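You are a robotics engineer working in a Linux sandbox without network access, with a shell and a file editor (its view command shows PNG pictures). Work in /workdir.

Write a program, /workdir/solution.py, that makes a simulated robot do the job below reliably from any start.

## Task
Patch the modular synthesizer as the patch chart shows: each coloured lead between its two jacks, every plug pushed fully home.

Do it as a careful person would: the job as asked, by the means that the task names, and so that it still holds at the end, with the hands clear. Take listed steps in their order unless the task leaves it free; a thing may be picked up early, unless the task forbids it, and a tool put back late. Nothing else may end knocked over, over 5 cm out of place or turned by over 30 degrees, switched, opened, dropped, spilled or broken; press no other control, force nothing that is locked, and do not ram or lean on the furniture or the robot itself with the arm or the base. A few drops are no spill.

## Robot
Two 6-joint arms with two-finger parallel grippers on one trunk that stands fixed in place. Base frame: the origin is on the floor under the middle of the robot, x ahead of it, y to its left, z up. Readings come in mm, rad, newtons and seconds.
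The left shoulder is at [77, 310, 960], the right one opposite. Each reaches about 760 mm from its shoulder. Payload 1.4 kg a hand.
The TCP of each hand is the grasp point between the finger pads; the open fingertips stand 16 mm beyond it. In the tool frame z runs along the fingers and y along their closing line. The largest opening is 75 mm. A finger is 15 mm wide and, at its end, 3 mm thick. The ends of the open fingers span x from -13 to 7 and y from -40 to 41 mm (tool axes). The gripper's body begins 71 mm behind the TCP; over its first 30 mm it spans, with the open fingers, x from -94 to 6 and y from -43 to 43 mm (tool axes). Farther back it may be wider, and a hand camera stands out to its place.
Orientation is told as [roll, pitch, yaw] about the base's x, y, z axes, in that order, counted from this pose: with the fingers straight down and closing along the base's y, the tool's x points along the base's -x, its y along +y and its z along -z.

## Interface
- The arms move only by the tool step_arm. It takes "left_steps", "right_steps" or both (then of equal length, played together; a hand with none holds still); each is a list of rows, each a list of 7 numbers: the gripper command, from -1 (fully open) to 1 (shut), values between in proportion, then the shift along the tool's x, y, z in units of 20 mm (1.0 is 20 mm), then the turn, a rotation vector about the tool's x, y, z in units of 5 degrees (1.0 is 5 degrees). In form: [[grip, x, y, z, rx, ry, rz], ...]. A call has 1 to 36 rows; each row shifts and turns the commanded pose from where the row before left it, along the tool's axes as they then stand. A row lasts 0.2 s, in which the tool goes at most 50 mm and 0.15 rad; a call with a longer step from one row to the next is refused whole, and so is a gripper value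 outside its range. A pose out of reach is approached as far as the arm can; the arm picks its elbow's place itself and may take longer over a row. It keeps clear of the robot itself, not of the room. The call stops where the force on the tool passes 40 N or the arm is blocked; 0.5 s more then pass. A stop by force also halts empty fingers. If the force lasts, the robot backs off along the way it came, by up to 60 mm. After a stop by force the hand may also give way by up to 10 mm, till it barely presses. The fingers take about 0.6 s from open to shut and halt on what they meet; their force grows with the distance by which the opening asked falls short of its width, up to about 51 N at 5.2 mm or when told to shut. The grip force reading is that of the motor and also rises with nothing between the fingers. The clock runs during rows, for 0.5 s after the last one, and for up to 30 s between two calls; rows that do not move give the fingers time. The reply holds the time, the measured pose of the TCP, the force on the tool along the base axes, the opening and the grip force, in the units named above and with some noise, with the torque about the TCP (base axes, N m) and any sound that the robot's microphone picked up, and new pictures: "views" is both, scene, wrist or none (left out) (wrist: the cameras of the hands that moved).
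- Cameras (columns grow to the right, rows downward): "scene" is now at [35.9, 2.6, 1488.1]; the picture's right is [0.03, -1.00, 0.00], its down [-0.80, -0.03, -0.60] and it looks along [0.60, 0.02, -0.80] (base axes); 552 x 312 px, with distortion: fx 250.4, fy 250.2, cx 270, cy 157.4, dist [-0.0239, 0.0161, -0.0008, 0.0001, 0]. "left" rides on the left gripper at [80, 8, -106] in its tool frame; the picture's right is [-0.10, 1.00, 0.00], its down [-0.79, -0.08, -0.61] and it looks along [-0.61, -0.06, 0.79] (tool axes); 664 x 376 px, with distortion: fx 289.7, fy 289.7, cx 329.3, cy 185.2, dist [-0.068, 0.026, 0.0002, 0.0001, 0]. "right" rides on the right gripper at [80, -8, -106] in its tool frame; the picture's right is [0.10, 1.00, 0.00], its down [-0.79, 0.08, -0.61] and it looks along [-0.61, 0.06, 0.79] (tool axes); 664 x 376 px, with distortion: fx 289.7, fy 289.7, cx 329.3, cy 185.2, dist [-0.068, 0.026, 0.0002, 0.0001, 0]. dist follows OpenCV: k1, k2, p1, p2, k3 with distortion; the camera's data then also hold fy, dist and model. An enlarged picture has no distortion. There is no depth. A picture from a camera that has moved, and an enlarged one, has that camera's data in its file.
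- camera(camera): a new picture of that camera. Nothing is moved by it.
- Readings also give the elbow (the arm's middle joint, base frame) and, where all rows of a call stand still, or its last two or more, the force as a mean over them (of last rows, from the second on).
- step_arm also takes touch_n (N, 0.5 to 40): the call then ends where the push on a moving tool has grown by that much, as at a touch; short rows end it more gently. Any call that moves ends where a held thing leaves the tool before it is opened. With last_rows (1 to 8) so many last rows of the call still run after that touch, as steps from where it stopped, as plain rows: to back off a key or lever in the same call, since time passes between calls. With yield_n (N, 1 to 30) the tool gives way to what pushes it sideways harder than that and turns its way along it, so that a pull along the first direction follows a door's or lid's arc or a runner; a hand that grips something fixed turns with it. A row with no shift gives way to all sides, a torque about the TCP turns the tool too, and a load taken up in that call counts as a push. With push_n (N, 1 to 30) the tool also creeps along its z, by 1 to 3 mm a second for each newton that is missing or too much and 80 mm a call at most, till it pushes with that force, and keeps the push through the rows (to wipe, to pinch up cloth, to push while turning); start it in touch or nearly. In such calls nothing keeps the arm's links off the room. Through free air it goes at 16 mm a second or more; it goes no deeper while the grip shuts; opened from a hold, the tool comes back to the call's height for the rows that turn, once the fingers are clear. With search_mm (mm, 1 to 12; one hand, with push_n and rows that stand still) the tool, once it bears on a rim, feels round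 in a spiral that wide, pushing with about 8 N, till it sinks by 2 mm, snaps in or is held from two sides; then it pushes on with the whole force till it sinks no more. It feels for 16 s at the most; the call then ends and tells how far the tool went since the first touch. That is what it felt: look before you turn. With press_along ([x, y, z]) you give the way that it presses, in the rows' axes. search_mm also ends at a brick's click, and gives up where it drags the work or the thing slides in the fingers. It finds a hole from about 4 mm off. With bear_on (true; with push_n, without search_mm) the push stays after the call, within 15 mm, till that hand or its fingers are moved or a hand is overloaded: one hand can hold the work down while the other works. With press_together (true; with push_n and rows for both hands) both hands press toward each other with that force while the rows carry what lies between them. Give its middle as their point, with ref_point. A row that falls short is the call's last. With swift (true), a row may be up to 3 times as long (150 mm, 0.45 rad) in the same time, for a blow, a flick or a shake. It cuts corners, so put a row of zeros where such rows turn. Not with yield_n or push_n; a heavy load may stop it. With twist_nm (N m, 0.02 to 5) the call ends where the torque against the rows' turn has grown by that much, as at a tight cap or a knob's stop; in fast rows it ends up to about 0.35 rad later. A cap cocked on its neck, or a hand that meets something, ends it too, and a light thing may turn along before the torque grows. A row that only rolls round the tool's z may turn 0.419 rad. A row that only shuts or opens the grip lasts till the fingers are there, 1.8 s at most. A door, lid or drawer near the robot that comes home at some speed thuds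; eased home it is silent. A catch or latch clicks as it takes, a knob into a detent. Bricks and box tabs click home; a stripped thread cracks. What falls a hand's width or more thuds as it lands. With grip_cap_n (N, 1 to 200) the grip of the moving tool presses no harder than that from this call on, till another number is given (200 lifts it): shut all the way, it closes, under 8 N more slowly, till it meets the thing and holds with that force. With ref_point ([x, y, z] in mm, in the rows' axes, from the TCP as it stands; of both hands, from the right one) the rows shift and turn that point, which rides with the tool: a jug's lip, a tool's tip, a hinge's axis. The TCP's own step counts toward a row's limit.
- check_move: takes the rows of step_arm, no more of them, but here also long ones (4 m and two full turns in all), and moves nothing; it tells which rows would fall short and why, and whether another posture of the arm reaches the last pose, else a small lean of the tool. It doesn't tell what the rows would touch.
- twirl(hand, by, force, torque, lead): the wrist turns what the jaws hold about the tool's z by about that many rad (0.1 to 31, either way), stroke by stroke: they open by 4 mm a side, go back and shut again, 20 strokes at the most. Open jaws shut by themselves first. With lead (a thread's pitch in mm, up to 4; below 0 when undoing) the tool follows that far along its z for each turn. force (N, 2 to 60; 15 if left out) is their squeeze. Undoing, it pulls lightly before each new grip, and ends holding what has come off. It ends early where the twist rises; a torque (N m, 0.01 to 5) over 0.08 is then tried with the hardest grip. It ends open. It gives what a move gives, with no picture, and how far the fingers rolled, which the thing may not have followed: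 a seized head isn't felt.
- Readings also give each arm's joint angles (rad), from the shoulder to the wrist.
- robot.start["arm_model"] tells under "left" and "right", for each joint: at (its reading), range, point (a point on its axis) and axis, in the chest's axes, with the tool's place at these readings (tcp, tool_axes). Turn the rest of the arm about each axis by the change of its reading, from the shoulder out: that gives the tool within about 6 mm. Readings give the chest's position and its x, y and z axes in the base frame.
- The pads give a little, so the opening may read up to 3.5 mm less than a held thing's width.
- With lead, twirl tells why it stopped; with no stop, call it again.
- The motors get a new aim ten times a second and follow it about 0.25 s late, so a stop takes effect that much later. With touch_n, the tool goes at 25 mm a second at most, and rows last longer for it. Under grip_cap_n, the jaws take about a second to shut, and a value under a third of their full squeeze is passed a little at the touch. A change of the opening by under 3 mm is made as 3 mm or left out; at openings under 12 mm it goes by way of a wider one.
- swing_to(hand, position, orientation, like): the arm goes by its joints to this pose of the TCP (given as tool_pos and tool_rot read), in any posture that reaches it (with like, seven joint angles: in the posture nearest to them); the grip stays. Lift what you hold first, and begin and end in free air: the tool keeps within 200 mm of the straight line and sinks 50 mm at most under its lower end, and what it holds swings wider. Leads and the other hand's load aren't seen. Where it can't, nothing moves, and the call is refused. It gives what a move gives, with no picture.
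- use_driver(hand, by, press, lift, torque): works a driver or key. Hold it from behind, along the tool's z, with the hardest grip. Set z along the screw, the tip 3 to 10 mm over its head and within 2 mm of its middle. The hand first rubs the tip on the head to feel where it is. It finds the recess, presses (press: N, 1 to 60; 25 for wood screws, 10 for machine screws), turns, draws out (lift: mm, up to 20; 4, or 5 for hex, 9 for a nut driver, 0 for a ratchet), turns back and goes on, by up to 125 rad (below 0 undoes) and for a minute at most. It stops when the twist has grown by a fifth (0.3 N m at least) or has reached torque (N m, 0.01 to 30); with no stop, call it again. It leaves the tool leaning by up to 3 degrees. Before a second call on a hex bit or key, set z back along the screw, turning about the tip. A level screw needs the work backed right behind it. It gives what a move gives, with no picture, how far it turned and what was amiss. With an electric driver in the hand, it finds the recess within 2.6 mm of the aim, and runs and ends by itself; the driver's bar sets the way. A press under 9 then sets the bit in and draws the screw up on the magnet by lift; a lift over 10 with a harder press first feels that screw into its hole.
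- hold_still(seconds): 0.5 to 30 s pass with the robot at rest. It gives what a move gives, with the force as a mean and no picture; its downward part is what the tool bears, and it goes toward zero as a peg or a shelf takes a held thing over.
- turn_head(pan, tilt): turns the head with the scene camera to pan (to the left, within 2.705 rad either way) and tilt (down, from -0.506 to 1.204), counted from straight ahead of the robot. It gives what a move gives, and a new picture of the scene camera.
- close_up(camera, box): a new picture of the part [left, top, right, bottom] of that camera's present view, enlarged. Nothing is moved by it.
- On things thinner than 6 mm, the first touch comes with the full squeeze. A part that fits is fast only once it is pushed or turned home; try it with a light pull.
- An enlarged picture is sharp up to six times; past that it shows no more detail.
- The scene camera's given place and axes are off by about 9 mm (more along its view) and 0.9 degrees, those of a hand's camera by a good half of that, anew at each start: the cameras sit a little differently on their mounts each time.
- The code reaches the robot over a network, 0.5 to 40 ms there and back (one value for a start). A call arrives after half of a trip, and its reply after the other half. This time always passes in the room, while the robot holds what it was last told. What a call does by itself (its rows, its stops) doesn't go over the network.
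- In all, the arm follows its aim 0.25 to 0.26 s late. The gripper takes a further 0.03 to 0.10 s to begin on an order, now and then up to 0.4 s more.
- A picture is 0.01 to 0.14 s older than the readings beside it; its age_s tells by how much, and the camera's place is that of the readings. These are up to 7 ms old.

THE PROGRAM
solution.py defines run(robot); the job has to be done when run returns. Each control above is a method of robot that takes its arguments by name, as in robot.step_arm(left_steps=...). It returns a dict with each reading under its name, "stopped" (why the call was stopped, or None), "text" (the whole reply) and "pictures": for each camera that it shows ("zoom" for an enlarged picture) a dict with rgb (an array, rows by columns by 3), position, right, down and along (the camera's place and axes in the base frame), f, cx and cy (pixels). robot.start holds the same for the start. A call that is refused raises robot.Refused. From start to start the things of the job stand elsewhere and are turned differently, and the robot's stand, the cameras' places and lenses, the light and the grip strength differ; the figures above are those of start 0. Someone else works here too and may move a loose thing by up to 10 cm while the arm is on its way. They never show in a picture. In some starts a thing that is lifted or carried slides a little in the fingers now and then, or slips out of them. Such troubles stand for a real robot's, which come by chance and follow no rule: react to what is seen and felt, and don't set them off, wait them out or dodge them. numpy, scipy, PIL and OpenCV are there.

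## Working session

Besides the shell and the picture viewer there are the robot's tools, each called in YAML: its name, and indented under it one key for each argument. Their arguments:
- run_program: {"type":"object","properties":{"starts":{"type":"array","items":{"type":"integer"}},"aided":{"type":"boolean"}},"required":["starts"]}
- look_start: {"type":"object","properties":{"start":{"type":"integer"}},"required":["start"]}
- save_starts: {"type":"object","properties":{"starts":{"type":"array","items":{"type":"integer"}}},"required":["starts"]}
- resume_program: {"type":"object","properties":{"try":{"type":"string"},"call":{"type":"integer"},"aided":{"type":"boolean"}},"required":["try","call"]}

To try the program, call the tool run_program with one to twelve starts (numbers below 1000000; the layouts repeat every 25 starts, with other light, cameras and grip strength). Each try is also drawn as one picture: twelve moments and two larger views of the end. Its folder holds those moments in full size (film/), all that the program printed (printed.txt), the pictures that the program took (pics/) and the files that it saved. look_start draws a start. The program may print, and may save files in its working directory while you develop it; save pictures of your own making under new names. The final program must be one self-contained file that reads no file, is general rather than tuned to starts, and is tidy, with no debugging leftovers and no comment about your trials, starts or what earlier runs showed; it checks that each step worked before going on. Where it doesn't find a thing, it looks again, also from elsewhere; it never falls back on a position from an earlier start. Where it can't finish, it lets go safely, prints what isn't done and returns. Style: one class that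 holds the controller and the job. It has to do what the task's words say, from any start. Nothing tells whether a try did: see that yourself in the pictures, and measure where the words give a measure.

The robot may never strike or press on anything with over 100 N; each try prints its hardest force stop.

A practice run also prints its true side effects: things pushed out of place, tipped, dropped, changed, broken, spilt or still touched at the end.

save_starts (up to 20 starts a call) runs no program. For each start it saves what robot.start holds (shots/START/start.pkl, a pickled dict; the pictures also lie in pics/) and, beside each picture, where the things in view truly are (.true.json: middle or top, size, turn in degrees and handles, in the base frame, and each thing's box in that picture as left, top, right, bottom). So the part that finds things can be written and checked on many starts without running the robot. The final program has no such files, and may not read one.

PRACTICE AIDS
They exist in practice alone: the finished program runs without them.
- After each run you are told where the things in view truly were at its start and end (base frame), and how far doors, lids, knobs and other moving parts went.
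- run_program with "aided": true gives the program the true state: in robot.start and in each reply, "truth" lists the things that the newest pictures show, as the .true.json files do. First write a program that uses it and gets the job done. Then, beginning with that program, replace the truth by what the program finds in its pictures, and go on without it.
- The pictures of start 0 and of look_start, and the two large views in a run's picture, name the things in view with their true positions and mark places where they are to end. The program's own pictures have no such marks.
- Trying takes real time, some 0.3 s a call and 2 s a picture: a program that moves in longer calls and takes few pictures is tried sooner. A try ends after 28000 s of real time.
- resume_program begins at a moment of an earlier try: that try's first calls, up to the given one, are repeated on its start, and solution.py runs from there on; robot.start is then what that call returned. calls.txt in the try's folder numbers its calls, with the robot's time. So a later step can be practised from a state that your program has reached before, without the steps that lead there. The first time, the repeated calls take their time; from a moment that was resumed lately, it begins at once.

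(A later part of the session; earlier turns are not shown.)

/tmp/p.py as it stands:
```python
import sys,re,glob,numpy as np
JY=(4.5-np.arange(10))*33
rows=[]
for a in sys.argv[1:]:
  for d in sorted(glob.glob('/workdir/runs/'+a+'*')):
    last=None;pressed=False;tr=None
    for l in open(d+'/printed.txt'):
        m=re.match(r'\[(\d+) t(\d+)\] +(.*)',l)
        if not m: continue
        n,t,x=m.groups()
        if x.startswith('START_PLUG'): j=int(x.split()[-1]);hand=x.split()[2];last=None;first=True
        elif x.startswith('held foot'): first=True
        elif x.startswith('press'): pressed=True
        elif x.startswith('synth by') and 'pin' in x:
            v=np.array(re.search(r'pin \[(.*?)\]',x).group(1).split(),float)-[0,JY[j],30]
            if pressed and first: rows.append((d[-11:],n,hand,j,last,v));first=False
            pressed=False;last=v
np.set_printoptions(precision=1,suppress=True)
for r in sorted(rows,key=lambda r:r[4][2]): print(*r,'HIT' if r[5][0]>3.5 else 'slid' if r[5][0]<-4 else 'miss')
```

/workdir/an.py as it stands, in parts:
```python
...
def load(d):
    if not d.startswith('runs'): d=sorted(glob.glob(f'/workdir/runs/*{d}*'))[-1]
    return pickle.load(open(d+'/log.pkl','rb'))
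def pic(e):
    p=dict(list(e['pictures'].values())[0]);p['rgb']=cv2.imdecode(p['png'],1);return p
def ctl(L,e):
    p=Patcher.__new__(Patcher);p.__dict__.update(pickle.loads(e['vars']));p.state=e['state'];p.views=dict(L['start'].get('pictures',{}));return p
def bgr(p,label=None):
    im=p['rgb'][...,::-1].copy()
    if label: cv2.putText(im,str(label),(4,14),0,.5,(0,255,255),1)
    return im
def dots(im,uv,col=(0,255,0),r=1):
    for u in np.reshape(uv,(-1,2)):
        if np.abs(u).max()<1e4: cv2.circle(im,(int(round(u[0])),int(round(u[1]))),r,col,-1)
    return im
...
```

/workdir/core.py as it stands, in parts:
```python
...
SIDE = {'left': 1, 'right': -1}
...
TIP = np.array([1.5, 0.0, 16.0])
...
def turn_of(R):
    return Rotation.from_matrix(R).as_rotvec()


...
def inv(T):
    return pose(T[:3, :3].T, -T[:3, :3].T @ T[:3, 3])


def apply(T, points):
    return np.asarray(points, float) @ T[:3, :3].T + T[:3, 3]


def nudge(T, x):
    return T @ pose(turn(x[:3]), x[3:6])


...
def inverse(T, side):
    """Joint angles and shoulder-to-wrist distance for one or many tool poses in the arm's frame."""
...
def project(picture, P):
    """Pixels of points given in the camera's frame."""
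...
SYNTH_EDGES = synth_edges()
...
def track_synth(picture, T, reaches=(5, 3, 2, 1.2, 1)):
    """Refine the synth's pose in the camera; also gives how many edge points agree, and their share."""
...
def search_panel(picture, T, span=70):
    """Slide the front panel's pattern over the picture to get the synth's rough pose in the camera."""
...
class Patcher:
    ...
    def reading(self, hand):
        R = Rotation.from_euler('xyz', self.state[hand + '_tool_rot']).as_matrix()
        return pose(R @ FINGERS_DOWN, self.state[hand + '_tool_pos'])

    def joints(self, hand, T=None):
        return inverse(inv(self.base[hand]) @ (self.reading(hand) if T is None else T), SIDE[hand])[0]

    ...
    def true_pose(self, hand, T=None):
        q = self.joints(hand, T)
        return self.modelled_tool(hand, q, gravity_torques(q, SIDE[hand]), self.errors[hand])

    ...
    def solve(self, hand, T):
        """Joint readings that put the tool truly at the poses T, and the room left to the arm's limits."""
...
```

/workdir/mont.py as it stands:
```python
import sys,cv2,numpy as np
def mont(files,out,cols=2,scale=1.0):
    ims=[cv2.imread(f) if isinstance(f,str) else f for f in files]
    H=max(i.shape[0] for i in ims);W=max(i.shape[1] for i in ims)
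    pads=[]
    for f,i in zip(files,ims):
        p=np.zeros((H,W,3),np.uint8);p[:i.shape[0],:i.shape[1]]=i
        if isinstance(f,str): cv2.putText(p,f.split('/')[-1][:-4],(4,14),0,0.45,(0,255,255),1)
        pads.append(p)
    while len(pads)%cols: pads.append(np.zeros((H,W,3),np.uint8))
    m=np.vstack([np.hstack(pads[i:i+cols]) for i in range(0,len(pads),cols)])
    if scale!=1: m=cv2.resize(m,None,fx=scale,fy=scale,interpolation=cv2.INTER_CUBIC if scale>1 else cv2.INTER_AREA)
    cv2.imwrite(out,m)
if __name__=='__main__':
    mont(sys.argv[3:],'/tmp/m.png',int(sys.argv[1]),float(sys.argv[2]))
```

View /workdir/runs/022_start10/film.png

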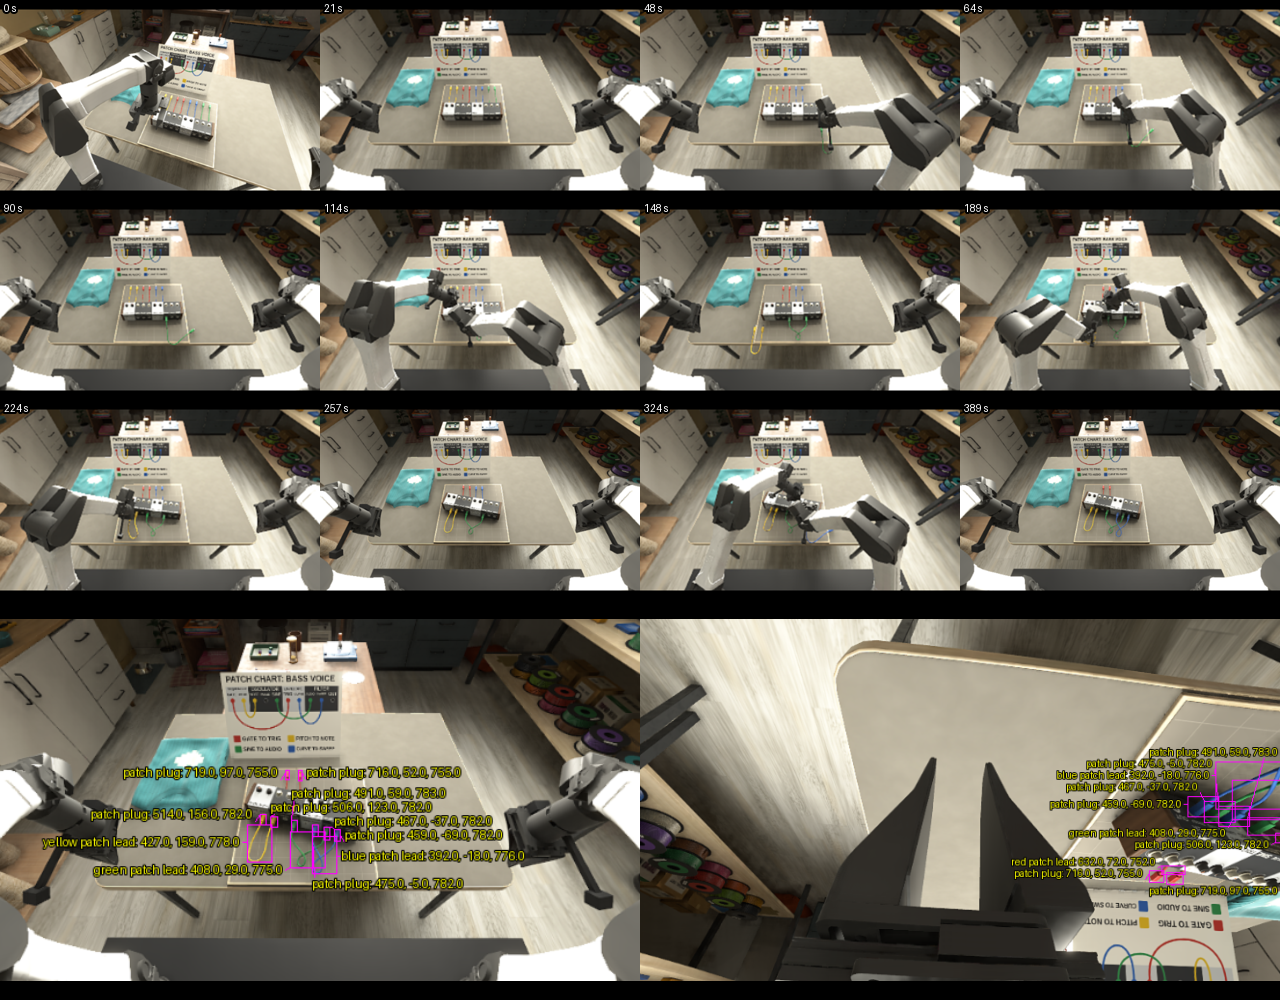

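```bash
cd /workdir && cat > /tmp/k.py <<'E'
exec(open('/workdir/an.py').read())
rows=[]
for run in sys.argv[1:]:
  for d in sorted(glob.glob(f'/workdir/runs/{run}*')):
    L=pickle.load(open(d+'/log.pkl','rb'));log=L['log']
    for i,e in enumerate(log):
        if e['name']=='step_arm' and e['tag'] in('stroke','press_pin') and len(e['kw'])>1:
            p=ctl(L,e);p.state=log[i-1]['state']
            for h in SIDE:
                T=p.command[h].copy();R=p.reading(h);q0=p.joints(h);lag=[];dq=[];ang=[];st=[]
                for r in e['kw'][h+'_steps']:
                    T=nudge(T,np.r_[np.radians(5)*np.array(r[4:]),20*np.array(r[1:4])])
                    lag.append(np.linalg.norm(T[:3,3]-R[:3,3]));dq.append(p.joints(h,T)-q0);ang.append(np.linalg.norm(turn_of(R[:3,:3].T@T[:3,:3])));st.append(inverse(inv(p.base[h])@T,SIDE[h])[1])
                k=int(np.argmax(lag));holder=abs(apply(inv(p.synth)@p.true_pose(h),TIP)[2]-70)<15
                stop=e['stopped'] or ''
                rows.append((holder,lag[k],d[-11:],e['n'],h,round(ang[k],2),np.array(dq[k]),round(st[0]),round(st[k]),len(lag),stop[:60] if h in stop else ''))
for r in sorted(rows,key=lambda r:r[:2]): print('H' if r[0] else 'P',round(r[1]),*r[2:])
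E
python3 /tmp/k.py 021 022
```

```text
P 136 /022_start6 156 left 0.51 [-0.1  -0.03 -0.09 -0.31  0.21 -0.01] 298 316 16 
P 142 022_start10 69 right 0.54 [-0.08 -0.03 -0.1  -0.34  0.18 -0.01] 268 290 16 
P 143 022_start21 121 right 0.53 [-0.09 -0.03 -0.1  -0.33  0.18 -0.01] 294 314 16 
P 143 022_start10 240 right 0.59 [-0.14 -0.03 -0.08 -0.3   0.32 -0.01] 304 320 16 
P 144 022_start21 150 left 0.52 [-0.1  -0.03 -0.1  -0.32  0.18 -0.01] 321 341 16 
P 149 /022_start6 185 left 0.55 [-0.07 -0.04 -0.11 -0.36  0.14 -0.01] 219 245 16 
P 149 022_start10 97 right 0.57 [-0.12 -0.04 -0.08 -0.32  0.26 -0.  ] 350 365 16 
P 152 /022_start6 275 right 0.54 [-0.09 -0.03 -0.11 -0.34  0.16 -0.01] 297 321 16 
P 153 022_start10 281 right 0.6 [-0.16 -0.03 -0.07 -0.28  0.34 -0.01] 366 378 16 
P 154 /022_start0 58 left 0.55 [-0.08 -0.03 -0.11 -0.36  0.16 -0.01] 277 302 16 
P 157 022_start21 83 right 0.57 [-0.07 -0.04 -0.11 -0.38  0.14 -0.  ] 247 272 16 
P 157 022_start10 70 right 0.6 [-0.08 -0.05 -0.1  -0.39  0.2   0.  ] 271 293 16 
P 158 /022_start0 180 right 0.63 [-0.14 -0.04 -0.09 -0.35  0.3  -0.01] 323 342 16 
P 160 022_start21 151 left 0.59 [-0.11 -0.04 -0.1  -0.37  0.21 -0.  ] 324 343 16 
P 162 /022_start6 69 left 0.59 [-0.04 -0.05 -0.11 -0.4   0.12 -0.  ] 183 210 16 
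P 165 /022_start6 57 left 0.59 [-0.05 -0.04 -0.13 -0.4   0.12 -0.  ] 181 211 16 
P 166 /022_start6 305 left 0.64 [-0.13 -0.04 -0.1  -0.38  0.28 -0.01] 300 322 16 
P 168 /022_start6 276 right 0.62 [-0.09 -0.04 -0.11 -0.4   0.19 -0.  ] 301 324 16 
P 169 /022_start0 209 right 0.62 [-0.17 -0.03 -0.08 -0.32  0.32 -0.  ] 410 422 16 
P 171 /022_start0 59 left 0.63 [-0.08 -0.05 -0.11 -0.41  0.18 -0.  ] 281 304 16 
P 176 022_start21 152 left 0.66 [-0.12 -0.05 -0.11 -0.41  0.23 -0.  ] 324 345 16 
P 178 /022_start6 114 left 0.62 [-0.03 -0.04 -0.14 -0.43  0.07 -0.  ] 166 200 16 
P 180 022_start21 56 right 0.62 [-0.03 -0.05 -0.14 -0.42  0.07 -0.  ] 193 225 16 
P 182 /022_start6 58 left 0.66 [-0.05 -0.05 -0.13 -0.45  0.13 -0.  ] 183 214 16 
P 184 022_start10 141 left 0.65 [-0.07 -0.04 -0.14 -0.44  0.14 -0.01] 240 272 16 
P 186 /022_start6 277 right 0.68 [-0.1  -0.05 -0.12 -0.44  0.21 -0.  ] 301 325 16 
P 199 /022_start6 59 left 0.73 [-0.05 -0.06 -0.14 -0.5   0.14  0.  ] 185 218 16 
P 202 022_start21 443 right 0.73 [-0.07 -0.06 -0.15 -0.5   0.16 -0.01] 214 249 16 
P 203 022_start10 142 left 0.73 [-0.07 -0.06 -0.14 -0.5   0.16 -0.  ] 244 275 16 
P 205 /022_start6 278 right 0.76 [-0.11 -0.06 -0.13 -0.49  0.24 -0.  ] 301 328 16 
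P 209 022_start21 454 right 0.75 [-0.06 -0.06 -0.15 -0.51  0.13 -0.  ] 217 251 16 
P 212 /022_start0 381 right 0.73 [-0.09 -0.06 -0.14 -0.5   0.15 -0.  ] 337 363 16 
P 215 /022_start6 379 left 0.74 [-0.04 -0.05 -0.19 -0.49  0.08 -0.  ] 164 209 23 
P 216 /022_start6 393 left 0.75 [-0.04 -0.06 -0.18 -0.51  0.08 -0.  ] 166 208 24 stopped in row 14 (left hand): the force on the tool passed 
P 219 022_start21 444 right 0.8 [-0.07 -0.07 -0.15 -0.55  0.17 -0.  ] 216 251 24 
P 219 /022_start0 133 left 0.71 [-0.03 -0.06 -0.15 -0.5   0.04 -0.  ] 288 320 16 
P 221 /022_start0 296 right 0.75 [-0.08 -0.06 -0.16 -0.51  0.12 -0.  ] 297 330 16 
P 222 /022_start6 380 left 0.75 [-0.04 -0.06 -0.2  -0.48  0.09 -0.  ] 165 212 23 
P 223 022_start10 143 left 0.81 [-0.08 -0.07 -0.15 -0.55  0.18 -0.  ] 246 280 25 
P 224 /022_start6 405 left 0.78 [-0.03 -0.07 -0.16 -0.54  0.07 -0.  ] 178 217 25 
P 225 /022_start0 309 right 0.76 [-0.06 -0.06 -0.15 -0.52  0.11 -0.  ] 302 332 16 
P 235 /022_start6 381 left 0.79 [-0.04 -0.07 -0.21 -0.5   0.1  -0.  ] 165 217 23 
P 240 022_start10 187 left 0.8 [-0.03 -0.06 -0.18 -0.56  0.05 -0.  ] 245 284 25 
P 240 /022_start0 297 right 0.82 [-0.08 -0.07 -0.15 -0.57  0.14 -0.  ] 302 333 24 
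P 242 022_start21 240 right 0.8 [ 0.03 -0.06 -0.18 -0.56 -0.05  0.  ] 256 294 25 
P 242 022_start10 200 left 0.8 [-0.02 -0.07 -0.16 -0.57  0.03  0.  ] 261 296 25 
P 242 /022_start0 134 left 0.8 [-0.03 -0.07 -0.16 -0.57  0.05 -0.  ] 290 323 25 
H 153 022_start10 97 left 0.52 [0.01 0.15 0.11 0.22 0.19 0.01] 368 353 16 
H 156 /022_start0 209 left 0.48 [0.   0.17 0.11 0.14 0.23 0.01] 490 484 16 
H 158 022_start10 281 left 0.49 [0.   0.17 0.11 0.16 0.22 0.01] 466 456 16 
H 163 /022_start6 156 right 0.55 [0.01 0.15 0.11 0.25 0.16 0.01] 380 365 16 
H 165 022_start21 150 right 0.55 [0.01 0.16 0.11 0.25 0.16 0.01] 387 373 16 
H 167 022_start21 151 right 0.56 [0.01 0.16 0.11 0.26 0.16 0.01] 387 372 16 
H 167 022_start21 152 right 0.56 [0.01 0.16 0.11 0.26 0.17 0.01] 387 372 16 
H 167 /022_start6 305 right 0.54 [0.01 0.17 0.11 0.23 0.18 0.01] 423 410 16 
H 171 /022_start0 180 left 0.53 [0.01 0.18 0.11 0.19 0.21 0.01] 490 482 16 
H 172 022_start10 240 left 0.53 [0.01 0.18 0.11 0.2  0.2  0.01] 468 458 16 
H 174 022_start21 121 left 0.57 [0.01 0.16 0.11 0.27 0.15 0.01] 387 372 16 
H 176 /022_start6 275 left 0.57 [0.01 0.16 0.11 0.28 0.14 0.01] 371 355 16 
H 176 /022_start0 58 right 0.59 [0.01 0.17 0.12 0.28 0.14 0.01] 414 400 16 
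H 176 /022_start0 59 right 0.59 [0.01 0.17 0.12 0.28 0.15 0.01] 414 400 16 
H 177 /022_start6 276 left 0.57 [0.01 0.16 0.11 0.28 0.14 0.01] 371 355 16 
H 178 /022_start6 277 left 0.58 [0.01 0.16 0.11 0.28 0.14 0.01] 371 354 16 
H 178 /022_start6 278 left 0.58 [0.01 0.16 0.11 0.29 0.14 0.01] 370 353 16 
H 179 022_start10 69 left 0.58 [0.01 0.16 0.11 0.28 0.14 0.01] 393 378 16 
H 180 022_start10 70 left 0.59 [0.01 0.16 0.11 0.28 0.14 0.01] 392 377 16 
H 190 /022_start6 185 right 0.61 [0.01 0.17 0.12 0.3  0.12 0.01] 415 401 16 
H 192 022_start10 141 right 0.6 [0.01 0.17 0.12 0.3  0.12 0.01] 408 393 16 
H 193 022_start10 142 right 0.6 [0.01 0.17 0.12 0.3  0.12 0.01] 406 392 16 
H 193 022_start10 143 right 0.61 [0.01 0.17 0.12 0.3  0.12 0.01] 407 392 25 
H 194 022_start21 83 left 0.62 [0.01 0.17 0.12 0.31 0.12 0.01] 412 397 16 
H 195 /022_start0 381 left 0.6 [0.01 0.19 0.12 0.27 0.15 0.01] 486 478 16 
H 202 /022_start0 296 left 0.61 [0.01 0.19 0.12 0.27 0.15 0.01] 498 491 16 stopped in row 8 (left hand): the arm was blocked (hand on s
H 204 /022_start0 309 left 0.62 [0.01 0.19 0.13 0.28 0.14 0.01] 500 494 16 stopped in row 8 (left hand): the arm was blocked (hand on s
H 205 /022_start6 59 right 0.64 [0.01 0.18 0.12 0.32 0.11 0.01] 445 432 16 
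H 205 /022_start6 57 right 0.64 [0.01 0.19 0.12 0.32 0.1  0.01] 448 435 16 
H 206 /022_start6 69 right 0.64 [0.01 0.18 0.12 0.32 0.1  0.01] 445 432 16 
H 206 /022_start6 58 right 0.64 [0.01 0.19 0.12 0.32 0.1  0.01] 448 436 16 
H 207 022_start21 443 left 0.63 [0.01 0.19 0.12 0.3  0.12 0.01] 468 458 16 
H 207 022_start21 444 left 0.63 [0.01 0.19 0.12 0.31 0.12 0.01] 466 456 24 
H 207 /022_start0 297 left 0.63 [0.01 0.19 0.12 0.29 0.14 0.02] 495 487 24 stopped in row 8 (left hand): the arm was blocked (hand on s
H 208 /022_start0 133 right 0.65 [0.01 0.18 0.12 0.34 0.07 0.01] 447 435 16 
H 208 022_start10 187 right 0.63 [0.01 0.18 0.12 0.32 0.08 0.01] 434 420 25 
H 208 022_start21 454 left 0.63 [0.01 0.19 0.12 0.31 0.1  0.01] 468 458 16 
H 208 /022_start0 134 right 0.65 [0.01 0.18 0.12 0.34 0.08 0.01] 446 434 25 
H 208 /022_start6 114 right 0.63 [0.01 0.18 0.12 0.32 0.08 0.01] 464 453 16 
H 208 022_start21 56 left 0.63 [0.01 0.18 0.12 0.32 0.08 0.01] 466 456 16 
H 208 /022_start6 393 right 0.62 [0.01 0.19 0.12 0.3  0.09 0.01] 494 486 24 
H 208 /022_start6 379 right 0.62 [0.01 0.19 0.12 0.3  0.09 0.01] 498 491 23 stopped in row 9 (right hand): the arm was blocked (hand on 
H 208 /022_start6 405 right 0.62 [0.01 0.19 0.12 0.3  0.09 0.01] 496 489 25 stopped in row 9 (right hand): the arm was blocked (hand on 
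H 209 /022_start6 381 right 0.62 [0.01 0.19 0.12 0.31 0.09 0.01] 488 480 23 stopped in row 8 (right hand): the arm was blocked (hand on 
H 209 /022_start6 380 right 0.62 [0.01 0.19 0.12 0.3  0.09 0.01] 495 488 23 stopped in row 8 (right hand): the arm was blocked (hand on 
H 209 022_start10 200 right 0.61 [0.01 0.17 0.12 0.32 0.05 0.01] 448 436 25 
H 210 022_start21 240 left 0.61 [0.02 0.18 0.12 0.31 0.05 0.01] 489 481 25 
```

```bash
cd /workdir && python3 /tmp/p.py 021 022
```

```text
Traceback (most recent call last):
  File "/tmp/p.py", line 15, in <module>
    v=np.array(re.search(r'pin \[(.*?)\]',x).group(1).split(),float)-[0,JY[j],30]
                                                                           ^
NameError: name 'j' is not defined
```

```bash
cd /workdir && cat > /tmp/q.py <<'E'
exec(open('/workdir/an.py').read())
for run in sys.argv[1:]:
  for d in sorted(glob.glob(f'/workdir/runs/{run}*')):
    L=pickle.load(open(d+'/log.pkl','rb'));log=L['log']
    for i,e in enumerate(log):
        if e['tag']=='sight_cable':
            p=ctl(L,e)
            h=e['kw']['camera'];T=inv(p.synth)@p.true_pose(h)
            js=[x for x in log[i:i+5] if x['tag']=='jaws']
            w=js[0]['state'][h+'_gripper_width'] if js else None
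            q=ctl(L,js[0]) if js else p
            print(d[-11:],e['n'],h,apply(T,TIP).round(0),np.degrees([np.arctan2(-T[0,1],T[1,1]),np.arccos(-T[2,2])]).round(0),'stretch',inverse(inv(p.base[h])@p.reading(h),SIDE[h])[1].round(),inverse(inv(q.base[h])@q.reading(h),SIDE[h])[1].round(),'true',(510-100*p.solve(h,p.true_pose(h))[1]).round(),'w',w,'err',np.degrees(p.errors[h][:6]).round(1))
E
python3 /tmp/q.py 021 022; python3 - <<'E'
exec(open('/workdir/an.py').read())
L=load('022_start6');print(L['start']['arm_model']['left']['range']);p=ctl(L,L['log'][30]);print(p.base)
E
```

```text
021_start21 24 right [ 216. -158.   41.] [29. 36.] stretch 495.0 490.0 true 494.0 w 2.7 err [ 0.2 -0.7  0.6 -1.1 -0.5 -0.3]
/021_start3 24 right [ 209. -160.   26.] [29. 28.] stretch 498.0 494.0 true 496.0 w 1.4 err [ 0.7 -0.9  1.3  3.2  1.4 -5.5]
/021_start6 24 left [197. 157.  21.] [-29.  24.] stretch 488.0 487.0 true 486.0 w 2.2 err [ 0.4 -1.3  1.1  7.1  1.7 -1.4]
/021_start8 24 left [212. 158.  44.] [-30.  39.] stretch 488.0 483.0 true 487.0 w 2.0 err [-0.2 -0.5  0.5 -0.7  0.3 -1.8]
/022_start0 24 left [211. 159.  43.] [-30.  39.] stretch 489.0 491.0 true 487.0 w 2.2 err [-0.6 -2.1  1.6 -2.1  0.7  1. ]
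/022_start0 140 right [ 210. -117.   39.] [46. 42.] stretch 487.0 487.0 true 486.0 w 2.2 err [-0.4 -0.5  0.6 -5.3 -0.9 -2.4]
/022_start0 215 right [163. -41.  43.] [73. 48.] stretch 501.0 501.0 true 500.0 w 2.0 err [-0.4 -0.5  0.6 -5.3 -0.9 -2.4]
022_start10 24 right [ 212. -158.   43.] [30. 33.] stretch 493.0 491.0 true 491.0 w 2.4 err [-0.9 -0.8  1.2  4.  -1.3 -0.1]
022_start10 103 left [210. 158.  41.] [-31.  33.] stretch 498.0 496.0 true 497.0 w 1.9 err [-0.5 -0.8  0.9  0.8 -0.6  1.6]
022_start10 206 right [187. -36.  29.] [68. 44.] stretch 501.0 500.0 true 499.0 w 2.4 err [-0.9 -0.8  1.2  4.  -1.3 -0.1]
022_start10 246 right [ -82. -219.   39.] [-40.  24.] stretch 310.0 299.0 true 460.0 w 2.9 err [-0.9 -0.8  1.2  4.  -1.3 -0.1]
022_start21 24 right [ 213. -159.   40.] [29. 36.] stretch 493.0 489.0 true 492.0 w 2.7 err [ 0.3 -0.9  0.6 -1.  -0.5 -0.2]
022_start21 89 left [212. 158.  43.] [-31.  42.] stretch 498.0 498.0 true 497.0 w 1.4 err [-0.8 -1.3  1.2  0.3  0.5  0.6]
022_start21 158 right [220. -63.  38.] [55. 45.] stretch 504.0 501.0 true 504.0 w 2.4 err [ 0.3 -0.9  0.6 -1.  -0.5 -0.2]
022_start21 248 right [ -68. -103.   39.] [-69.  24.] stretch 382.0 367.0 true 423.0 w 2.0 err [ 0.3 -0.9  0.6 -1.  -0.5 -0.2]
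022_start21 259 right [ -38. -131.   40.] [-3. 30.] stretch 352.0 346.0 true 397.0 w 7.8 err [ 0.3 -0.9  0.6 -1.  -0.5 -0.2]
022_start21 281 right [-114.  -63.   38.] [ 8. 24.] stretch 244.0 239.0 true 448.0 w 0.3 err [ 0.3 -0.9  0.6 -1.  -0.5 -0.2]
022_start21 291 right [-76. -61.  40.] [14. 24.] stretch 265.0 264.0 true 439.0 w 1.7 err [ 0.3 -0.9  0.6 -1.  -0.5 -0.2]
022_start21 362 right [-104.  -69.   40.] [35. 24.] stretch 244.0 243.0 true 448.0 w 22.1 err [ 0.3 -0.9  0.6 -1.  -0.5 -0.2]
022_start21 368 right [-109.  -76.   40.] [23. 24.] stretch 235.0 227.0 true 452.0 w 0.0 err [ 0.3 -0.9  0.6 -1.  -0.5 -0.2]
022_start21 460 right [214.  46.  41.] [56. 48.] stretch 503.0 503.0 true 503.0 w 2.4 err [ 0.3 -0.9  0.6 -1.  -0.5 -0.2]
/022_start6 24 left [196. 157.  20.] [-29.  24.] stretch 488.0 488.0 true 487.0 w 2.2 err [ 0.4 -1.2  1.1  7.1  1.8 -1.4]
/022_start6 75 left [-89. 186.  39.] [48. 24.] stretch 238.0 224.0 true 451.0 w 2.5 err [ 0.4 -1.2  1.1  7.1  1.8 -1.4]
/022_start6 120 right [ 216. -149.   42.] [32. 42.] stretch 494.0 493.0 true 490.0 w 2.5 err [-0.4 -1.1  2.1 -1.6  0.9 -1. ]
/022_start6 191 left [197.  69.  35.] [-58.  33.] stretch 499.0 474.0 true 498.0 w 0.0 err [ 0.4 -1.2  1.1  7.1  1.8 -1.4]
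/022_start6 200 left [152.  73.  31.] [ 2. 17.] stretch 496.0 497.0 true 495.0 w 24.1 err [ 0.4 -1.2  1.1  7.1  1.8 -1.4]
/022_start6 206 left [213.  69.  33.] [-52.  35.] stretch 499.0 476.0 true 498.0 w 0.0 err [ 0.4 -1.2  1.1  7.1  1.8 -1.4]
/022_start6 222 left [189.  74.  25.] [-58.  32.] stretch 496.0 475.0 true 495.0 w 0.0 err [ 0.4 -1.2  1.1  7.1  1.8 -1.4]
/022_start6 231 left [142.  70.  26.] [-10.  16.] stretch 491.0 492.0 true 489.0 w 21.3 err [ 0.4 -1.2  1.1  7.1  1.8 -1.4]
/022_start6 237 right [200. -63.  42.] [56. 48.] stretch 507.0 509.0 true 505.0 w 2.2 err [-0.4 -1.1  2.1 -1.6  0.9 -1. ]
/022_start6 311 left [150.  61.  32.] [-3. 18.] stretch 499.0 499.0 true 498.0 w 22.1 err [ 0.4 -1.2  1.1  7.1  1.8 -1.4]
/022_start6 317 left [206.  58.  43.] [-57.  34.] stretch 502.0 501.0 true 501.0 w 22.1 err [ 0.4 -1.2  1.1  7.1  1.8 -1.4]
/022_start6 323 left [218.   9.  69.] [-57.  39.] stretch 506.0 485.0 true 505.0 w 0.0 err [ 0.4 -1.2  1.1  7.1  1.8 -1.4]
/022_start6 332 left [159.  60.  44.] [-3. 19.] stretch 502.0 502.0 true 501.0 w 24.1 err [ 0.4 -1.2  1.1  7.1  1.8 -1.4]
/022_start6 342 left [199.  57.  26.] [-57.  38.] stretch 485.0 475.0 true 484.0 w 1.4 err [ 0.4 -1.2  1.1  7.1  1.8 -1.4]
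[[-2.58309, 3.01942], [-1.53589, 2.05949], [0.0, 0.0], [0.03491, 3.05433], [-1.53589, 1.53589], [0.03491, 3.10669], [-2.05949, 2.05949]]
{'left': array([[  1. ,   0. ,   0. ,  59.8],
       [  0. ,   1. ,   0. , 300.1],
       [  0. ,   0. ,   1. , 959.9],
       [  0. ,   0. ,   0. ,   1. ]]), 'right': array([[   1. ,    0. ,    0. ,   59.8],
       [   0. ,    1. ,    0. , -299.9],
       [   0. ,    0. ,    1. ,  959.9],
       [   0. ,    0. ,    0. ,    1. ]])}
```

```bash
cd /workdir && cut -c1-250 runs/024_start6/printed.txt | sed -n 20,60p; python3 /tmp/p.py 022
```

```text
     blue [264.  -66.1   2. ] hd0 pitch-0.0 TRUE [260. -67.   2.] hd0 tilt90 err [4.  0.9 0. ]
slack 0.19074217790182557
[24 t24] 23.9 l tip[193.5  66.9  30. ] lag[-7.2  1.2 -7.9] w54.0 [ 0.18  1.12  0.84  0.66  1.12 -0.75] [ 0.17  1.13  0.79  0.68  1.11 -0.75] [-11.5, 1.5, -0.2] [577.3 263.1 851.7] 0.046
[25 t24] 23.9 l tip[193.5  66.9  30. ] lag[-7.2  1.2 -7.9] w54.0 [ 0.18  1.12  0.84  0.66  1.12 -0.75] [ 0.17  1.13  0.79  0.68  1.11 -0.75] [-11.5, 1.5, -0.2] [576.4 262.6 850.9] 0.029
[26 t24] 23.9 l tip[193.5  66.9  30. ] lag[-7.2  1.2 -7.9] w54.0 [ 0.18  1.12  0.84  0.66  1.12 -0.75] [ 0.17  1.13  0.79  0.68  1.11 -0.75] [-11.5, 1.5, -0.2] [574.2 262.9 848.5] 0.046
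[27 t24] 23.9 l tip[193.5  66.9  30. ] lag[-7.2  1.2 -7.9] w54.0 [ 0.18  1.12  0.84  0.66  1.12 -0.75] [ 0.17  1.13  0.79  0.68  1.11 -0.75] [-11.5, 1.5, -0.2] [574.7 262.6 848.9] 0.019
[28 t24] 23.9 l tip[193.5  66.9  30. ] lag[-7.2  1.2 -7.9] w54.0 [ 0.18  1.12  0.84  0.66  1.12 -0.75] [ 0.17  1.13  0.79  0.68  1.11 -0.75] [-11.5, 1.5, -0.2] [576.7 262.3 851.4] 0.036
[30 t26] 26.5 l tip[193.2  66.1  30. ] lag[-7.5  0.3 -7.9] w54.0 [ 0.18  1.12  0.84  0.66  1.12 -0.75] [ 0.17  1.13  0.79  0.68  1.11 -0.75] [-4.8, 1.5, -1.0] [576.9 262.2 851.7] 0.032
slack 0.09147872896440219
[33 t34] 34.0 l tip[225.9  21.7  46.8] lag[4.1 0.9 8.4] w54.0 [ 0.24  1.17  0.71  0.57  1.15 -0.56] [ 0.24  1.22  0.64  0.63  1.16 -0.57] [-10.6, 2.2, -1.4] [592.6 212.4 857.9] 0.045
[34 t34] 34.0 l tip[225.9  21.7  46.8] lag[4.1 0.9 8.4] w54.0 [ 0.24  1.17  0.71  0.57  1.15 -0.56] [ 0.24  1.22  0.64  0.63  1.16 -0.57] [-10.6, 2.2, -1.4] [589.2 213.3 855.2] 0.028
[35 t34] 34.0 l tip[225.9  21.7  46.8] lag[4.1 0.9 8.4] w54.0 [ 0.24  1.17  0.71  0.57  1.15 -0.56] [ 0.24  1.22  0.64  0.63  1.16 -0.57] [-10.6, 2.2, -1.4] [587.7 213.6 855.1] 0.045
[36 t34] 34.0 l tip[225.9  21.7  46.8] lag[4.1 0.9 8.4] w54.0 [ 0.24  1.17  0.71  0.57  1.15 -0.56] [ 0.24  1.22  0.64  0.63  1.16 -0.57] [-10.6, 2.2, -1.4] [585.7 214.6 852.4] 0.018
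[37 t34] 34.0 l tip[225.9  21.7  46.8] lag[4.1 0.9 8.4] w54.0 [ 0.24  1.17  0.71  0.57  1.15 -0.56] [ 0.24  1.22  0.64  0.63  1.16 -0.57] [-10.6, 2.2, -1.4] [583.  214.7 849.4] 0.035
[39 t37] 36.6 l tip[219.   23.3  41.5] lag[-2.5  2.5  3.3] w54.0 [ 0.24  1.18  0.71  0.59  1.15 -0.56] [ 0.24  1.22  0.64  0.63  1.16 -0.57] [-11.6, 3.3, 0.0] [587.6 213.7 854.6] 0.031
slack 0.29702324615592657
[42 t44] 44.1 l tip[209.8  69.6  29. ] lag[-7.1  4.5 -9.1] w54.0 [ 0.15  1.08  0.96  0.46  1.08 -0.63] [ 0.15  1.08  0.93  0.46  1.08 -0.63] [-1.7, -1.6, -1.5] [579.  263.7 839.2] 0.043
[43 t44] 44.1 l tip[209.8  69.6  29. ] lag[-7.1  4.5 -9.1] w54.0 [ 0.15  1.08  0.96  0.46  1.08 -0.63] [ 0.15  1.08  0.93  0.46  1.08 -0.63] [-1.7, -1.6, -1.5] [583.6 261.1 841.7] 0.036
[44 t44] 44.1 l tip[209.8  69.6  29. ] lag[-7.1  4.5 -9.1] w54.0 [ 0.15  1.08  0.96  0.46  1.08 -0.63] [ 0.15  1.08  0.93  0.46  1.08 -0.63] [-1.7, -1.6, -1.5] [585.9 261.7 844.2] 0.02
[45 t44] 44.1 l tip[209.8  69.6  29. ] lag[-7.1  4.5 -9.1] w54.0 [ 0.15  1.08  0.96  0.46  1.08 -0.63] [ 0.15  1.08  0.93  0.46  1.08 -0.63] [-1.7, -1.6, -1.5] [585.9 261.7 844.3] 0.026
[46 t44] 44.1 l tip[209.8  69.6  29. ] lag[-7.1  4.5 -9.1] w54.0 [ 0.15  1.08  0.96  0.46  1.08 -0.63] [ 0.15  1.08  0.93  0.46  1.08 -0.63] [-1.7, -1.6, -1.5] [585.9 261.7 844.3] 0.043
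[48 t47] 46.7 l tip[217.3  67.4  35.5] lag[ 0.2  2.3 -2.7] w54.0 [ 0.15  1.08  0.93  0.46  1.09 -0.63] [ 0.15  1.08  0.93  0.46  1.08 -0.63] [-1.6, 1.0, 0.3] [586.  261.7 844.3] 0.039
022_start21 322 right 6 [-9.5 -0.9 -3.7] [-6.2  1.9  5. ] slid
022_start21 434 right 6 [-3.6  0.  -1.8] [ 8.4  0.  -0.3] HIT
/022_start0 372 right 6 [-3.4  0.2 -1.6] [ 9.5 -0.2 -0.1] HIT
/022_start6 264 left 8 [-3.  -0.1 -1.1] [ 8.2  0.2 -0.4] HIT
/022_start0 275 right 8 [-2.8  0.1 -0.9] [ 7.  -0.3  0.1] HIT
/022_start6 366 left 0 [-3.2  0.5 -0.8] [5.8 0.8 0.7] HIT
/022_start0 49 left 2 [-2.9 -0.9 -0.5] [6.5 0.1 0.1] HIT
/022_start0 251 right 8 [-1.9 -0.5 -0.5] [-5.1 -1.7 -2.9] slid
022_start21 74 right 4 [-5.   0.2 -0.5] [ 9.4  0.1 -0.1] HIT
/022_start0 240 right 8 [-2.4  0.  -0.4] [-11.4   3.7  -3.4] slid
022_start21 231 right 8 [-3.7  0.7 -0.4] [7.3 0.  0.1] HIT
022_start21 395 right 6 [-2.8 -1.2 -0.4] [1.6 0.  2.4] miss
/022_start0 200 right 4 [-1.8 -0.3 -0.2] [ 9.3  0.7 -0.1] HIT
022_start21 112 right 2 [-3.   0.3 -0.2] [8.5 0.2 0.1] HIT
/022_start0 90 left 1 [-3.3  0.3 -0.1] [-32.4  -6.7  -0.4] slid
022_start10 60 right 7 [-5.1  0.7 -0.1] [ 8.1  0.6 -0.2] HIT
022_start21 406 right 6 [-2.  -0.2 -0.1] [3.2 0.5 2.5] miss
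/022_start0 79 left 1 [-2.2 -0.8  0. ] [ 1.7 -1.   0.2] miss
022_start21 47 right 7 [-3.3  0.6  0. ] [ 8.2  0.2 -0.3] HIT
/022_start6 296 left 6 [-1.9  0.8  0. ] [7.9 0.6 0.2] HIT
/022_start0 124 left 1 [-3.8  0.1  0.1] [8.2 0.5 0. ] HIT
022_start10 128 left 2 [-2.5 -0.3  0.2] [6.2 0.7 0.6] HIT
022_start10 163 left 1 [-2.9  0.7  0.2] [6.3 0.6 0.6] HIT
022_start10 231 right 8 [-3.7  1.   0.2] [8.3 0.7 0. ] HIT
022_start21 183 right 8 [-2.  -0.7  0.2] [-36.8   9.2   3.9] slid
022_start21 192 right 8 [-3.5 -0.2  0.2] [-1.6  0.9 -2.3] miss
022_start21 139 right 1 [-4.7  0.7  0.3] [ 6.6  0.3 -0.1] HIT
/022_start6 48 left 2 [-3.4  0.1  0.3] [7.6 0.5 0.2] HIT
/022_start6 147 left 7 [-3.8  0.7  0.3] [ 8.2  0.7 -0.2] HIT
022_start10 176 left 1 [-3.2  0.3  0.4] [ 6.4  0.8 -0.3] HIT
/022_start6 176 left 4 [-2.6  0.2  0.4] [ 8.   0.4 -0.1] HIT
/022_start0 335 right 6 [-3.   0.7  0.5] [0.4 1.8 1.5] miss
022_start21 222 right 8 [-2.4 -0.6  0.5] [-8.   1.9  2.3] slid
/022_start0 361 right 6 [-1.2  0.4  0.6] [1.3 1.4 2. ] miss
022_start10 272 right 6 [-1.3  0.   0.6] [ 8.6  0.7 -0.1] HIT
/022_start0 262 right 8 [-4.2 -0.8  0.7] [-8.3 -2.5  1.2] slid
022_start21 423 right 6 [-0.6  0.9  0.7] [2.8 1.1 2.3] miss
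022_start10 51 right 7 [-3.4 -1.   0.8] [-1.2 -0.9 -0.9] miss
022_start10 88 right 4 [-2.7  0.2  0.8] [11.1  0.5 -0.6] HIT
/022_start0 352 right 6 [-3.  -1.1  0.9] [1.  1.2 3.4] miss
/022_start0 99 left 1 [-2.8 -0.8  1.1] [-17.9  -1.3   4.9] slid
/022_start0 171 right 7 [-1.5  2.2  1.2] [7.9 0.3 0.1] HIT
/022_start6 105 left 1 [-3.5  0.4  1.2] [7.3 0.6 0.1] HIT
```

```bash
cd /workdir && python3 - <<'E'
exec(open('an.py').read())
ims=[]
for run,ns in (('022_start21',(243,256,275,299)),('022_start10',(243,254,284)),('022_start6',(72,83,281)),('022_start0',(62,314))):
    L=load(run)
    for n in ns:
        c=[e for e in L['log'] if e['tag']=='survey' and 'pictures' in e and e['name']=='close_up' and e['kw']['box'][2]-e['kw']['box'][0]>200]
        e=min(c,key=lambda e:abs(e['n']-n));p=pic(e);h,w=p['rgb'].shape[:2]
        p['rgb']=p['rgb'][int(h*.15):,int(w*.15):int(w*.85)]
        ims.append(bgr(p,f"{run[4:]} {e['n']}"))
print(ims[0].shape)
mont(ims,'/tmp/m.png',3,1)
E
```

```text
(268, 387, 3)
```

View /tmp/m.png

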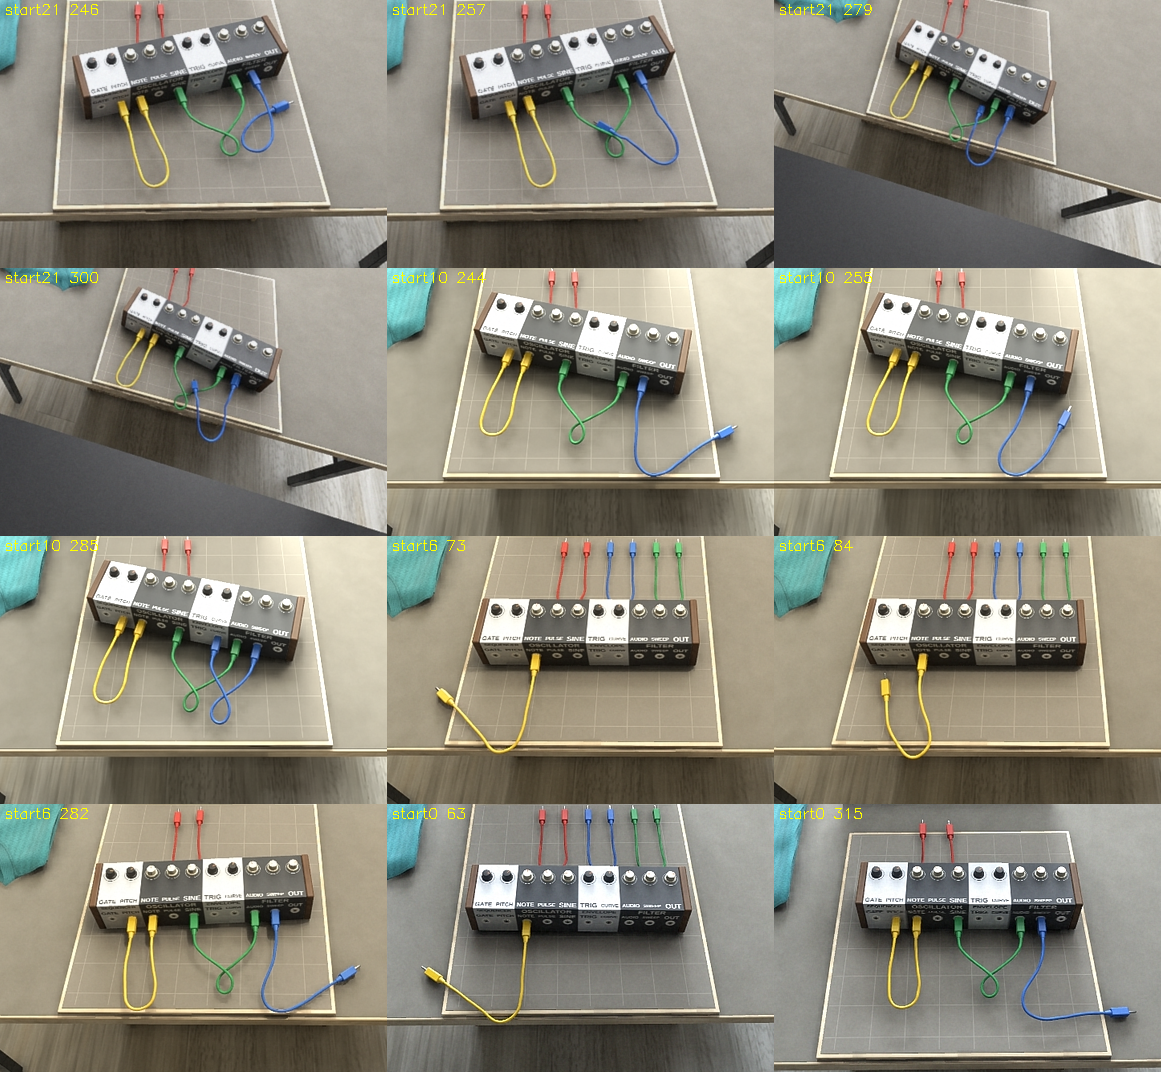

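```bash
cd /workdir && cat > /tmp/fs.py <<'E'
exec(open('/workdir/an.py').read())
ims=[]
for run in sys.argv[1:]:
  for d in sorted(glob.glob(f'/workdir/runs/{run}*')):
    L=pickle.load(open(d+'/log.pkl','rb'));log=L['log'];out=[]
    for i,e in enumerate(log):
        if e['tag']=='survey' and e['name']=='close_up' and e['kw']['box'][2]-e['kw']['box'][0]<200:
            p=ctl(L,e);P=pic(e);g=inv(p.head)@p.synth
            T,c,s=track_synth(P,g);x=f"{e['n']}:{c}/{s:.2f}"
            if not(c>165 and s>.7):
                T,c,s=track_synth(P,search_panel(P,g,40));x+=f"->{c}/{s:.2f}"
                if not(c>165 and s>.7): ims.append(dots(bgr(P,f"{d[-7:]} {x}"),project(P,apply(T,SYNTH_EDGES[:,:3]))))
            out.append(x)
    print(d,*out)
if ims: mont(ims[:12],'/tmp/m.png',3,1)
E
python3 /tmp/fs.py 022
```

```text
/workdir/runs/022_start0 21:278/0.96 32:280/0.96 62:263/0.95 106:44/0.16->264/0.98 108:265/0.95 137:257/0.96 148:254/0.95 183:239/0.95 212:227/0.95 223:233/0.96 282:35/0.14->94/0.33 284:223/0.96 286:225/0.97 289:226/0.97 302:223/0.96 314:209/0.93 384:210/0.98
/workdir/runs/022_start10 21:280/0.97 32:279/0.96 73:266/0.96 100:247/0.95 111:246/0.94 146:34/0.14->236/0.95 148:233/0.94 191:40/0.17->229/0.97 193:226/0.96 203:226/0.95 214:228/0.95 243:213/0.94 254:207/0.93 284:205/0.94
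/workdir/runs/022_start21 21:281/0.97 32:281/0.97 59:266/0.96 86:251/0.96 97:255/0.96 124:235/0.95 143:228/0.93 155:227/0.96 166:228/0.95 199:29/0.12->73/0.26 201:224/0.95 243:58/0.27->209/0.95 245:209/0.95 256:208/0.95 267:43/0.15->53/0.18 269:220/0.94 271:218/0.94 278:225/1.00 288:218/0.97 299:220/0.98 328:31/0.14->91/0.32 330:217/0.96 332:212/0.94 347:218/0.95 353:220/0.95 359:219/0.95 365:220/0.95 374:220/0.94 447:208/0.95 457:208/0.95 468:209/0.95
/workdir/runs/022_start6 21:281/0.96 32:281/0.96 62:271/0.97 72:268/0.97 83:268/0.97 117:261/0.98 128:261/0.98 159:247/0.98 188:231/0.98 197:227/0.96 203:233/0.97 212:230/0.97 219:229/0.97 228:229/0.97 234:229/0.97 245:231/0.97 268:224/0.97 281:211/0.95 308:207/0.97 314:210/0.98 320:209/0.98 329:209/0.98 339:203/0.95 350:210/0.98 386:201/0.97 398:193/0.94 410:205/1.00
```

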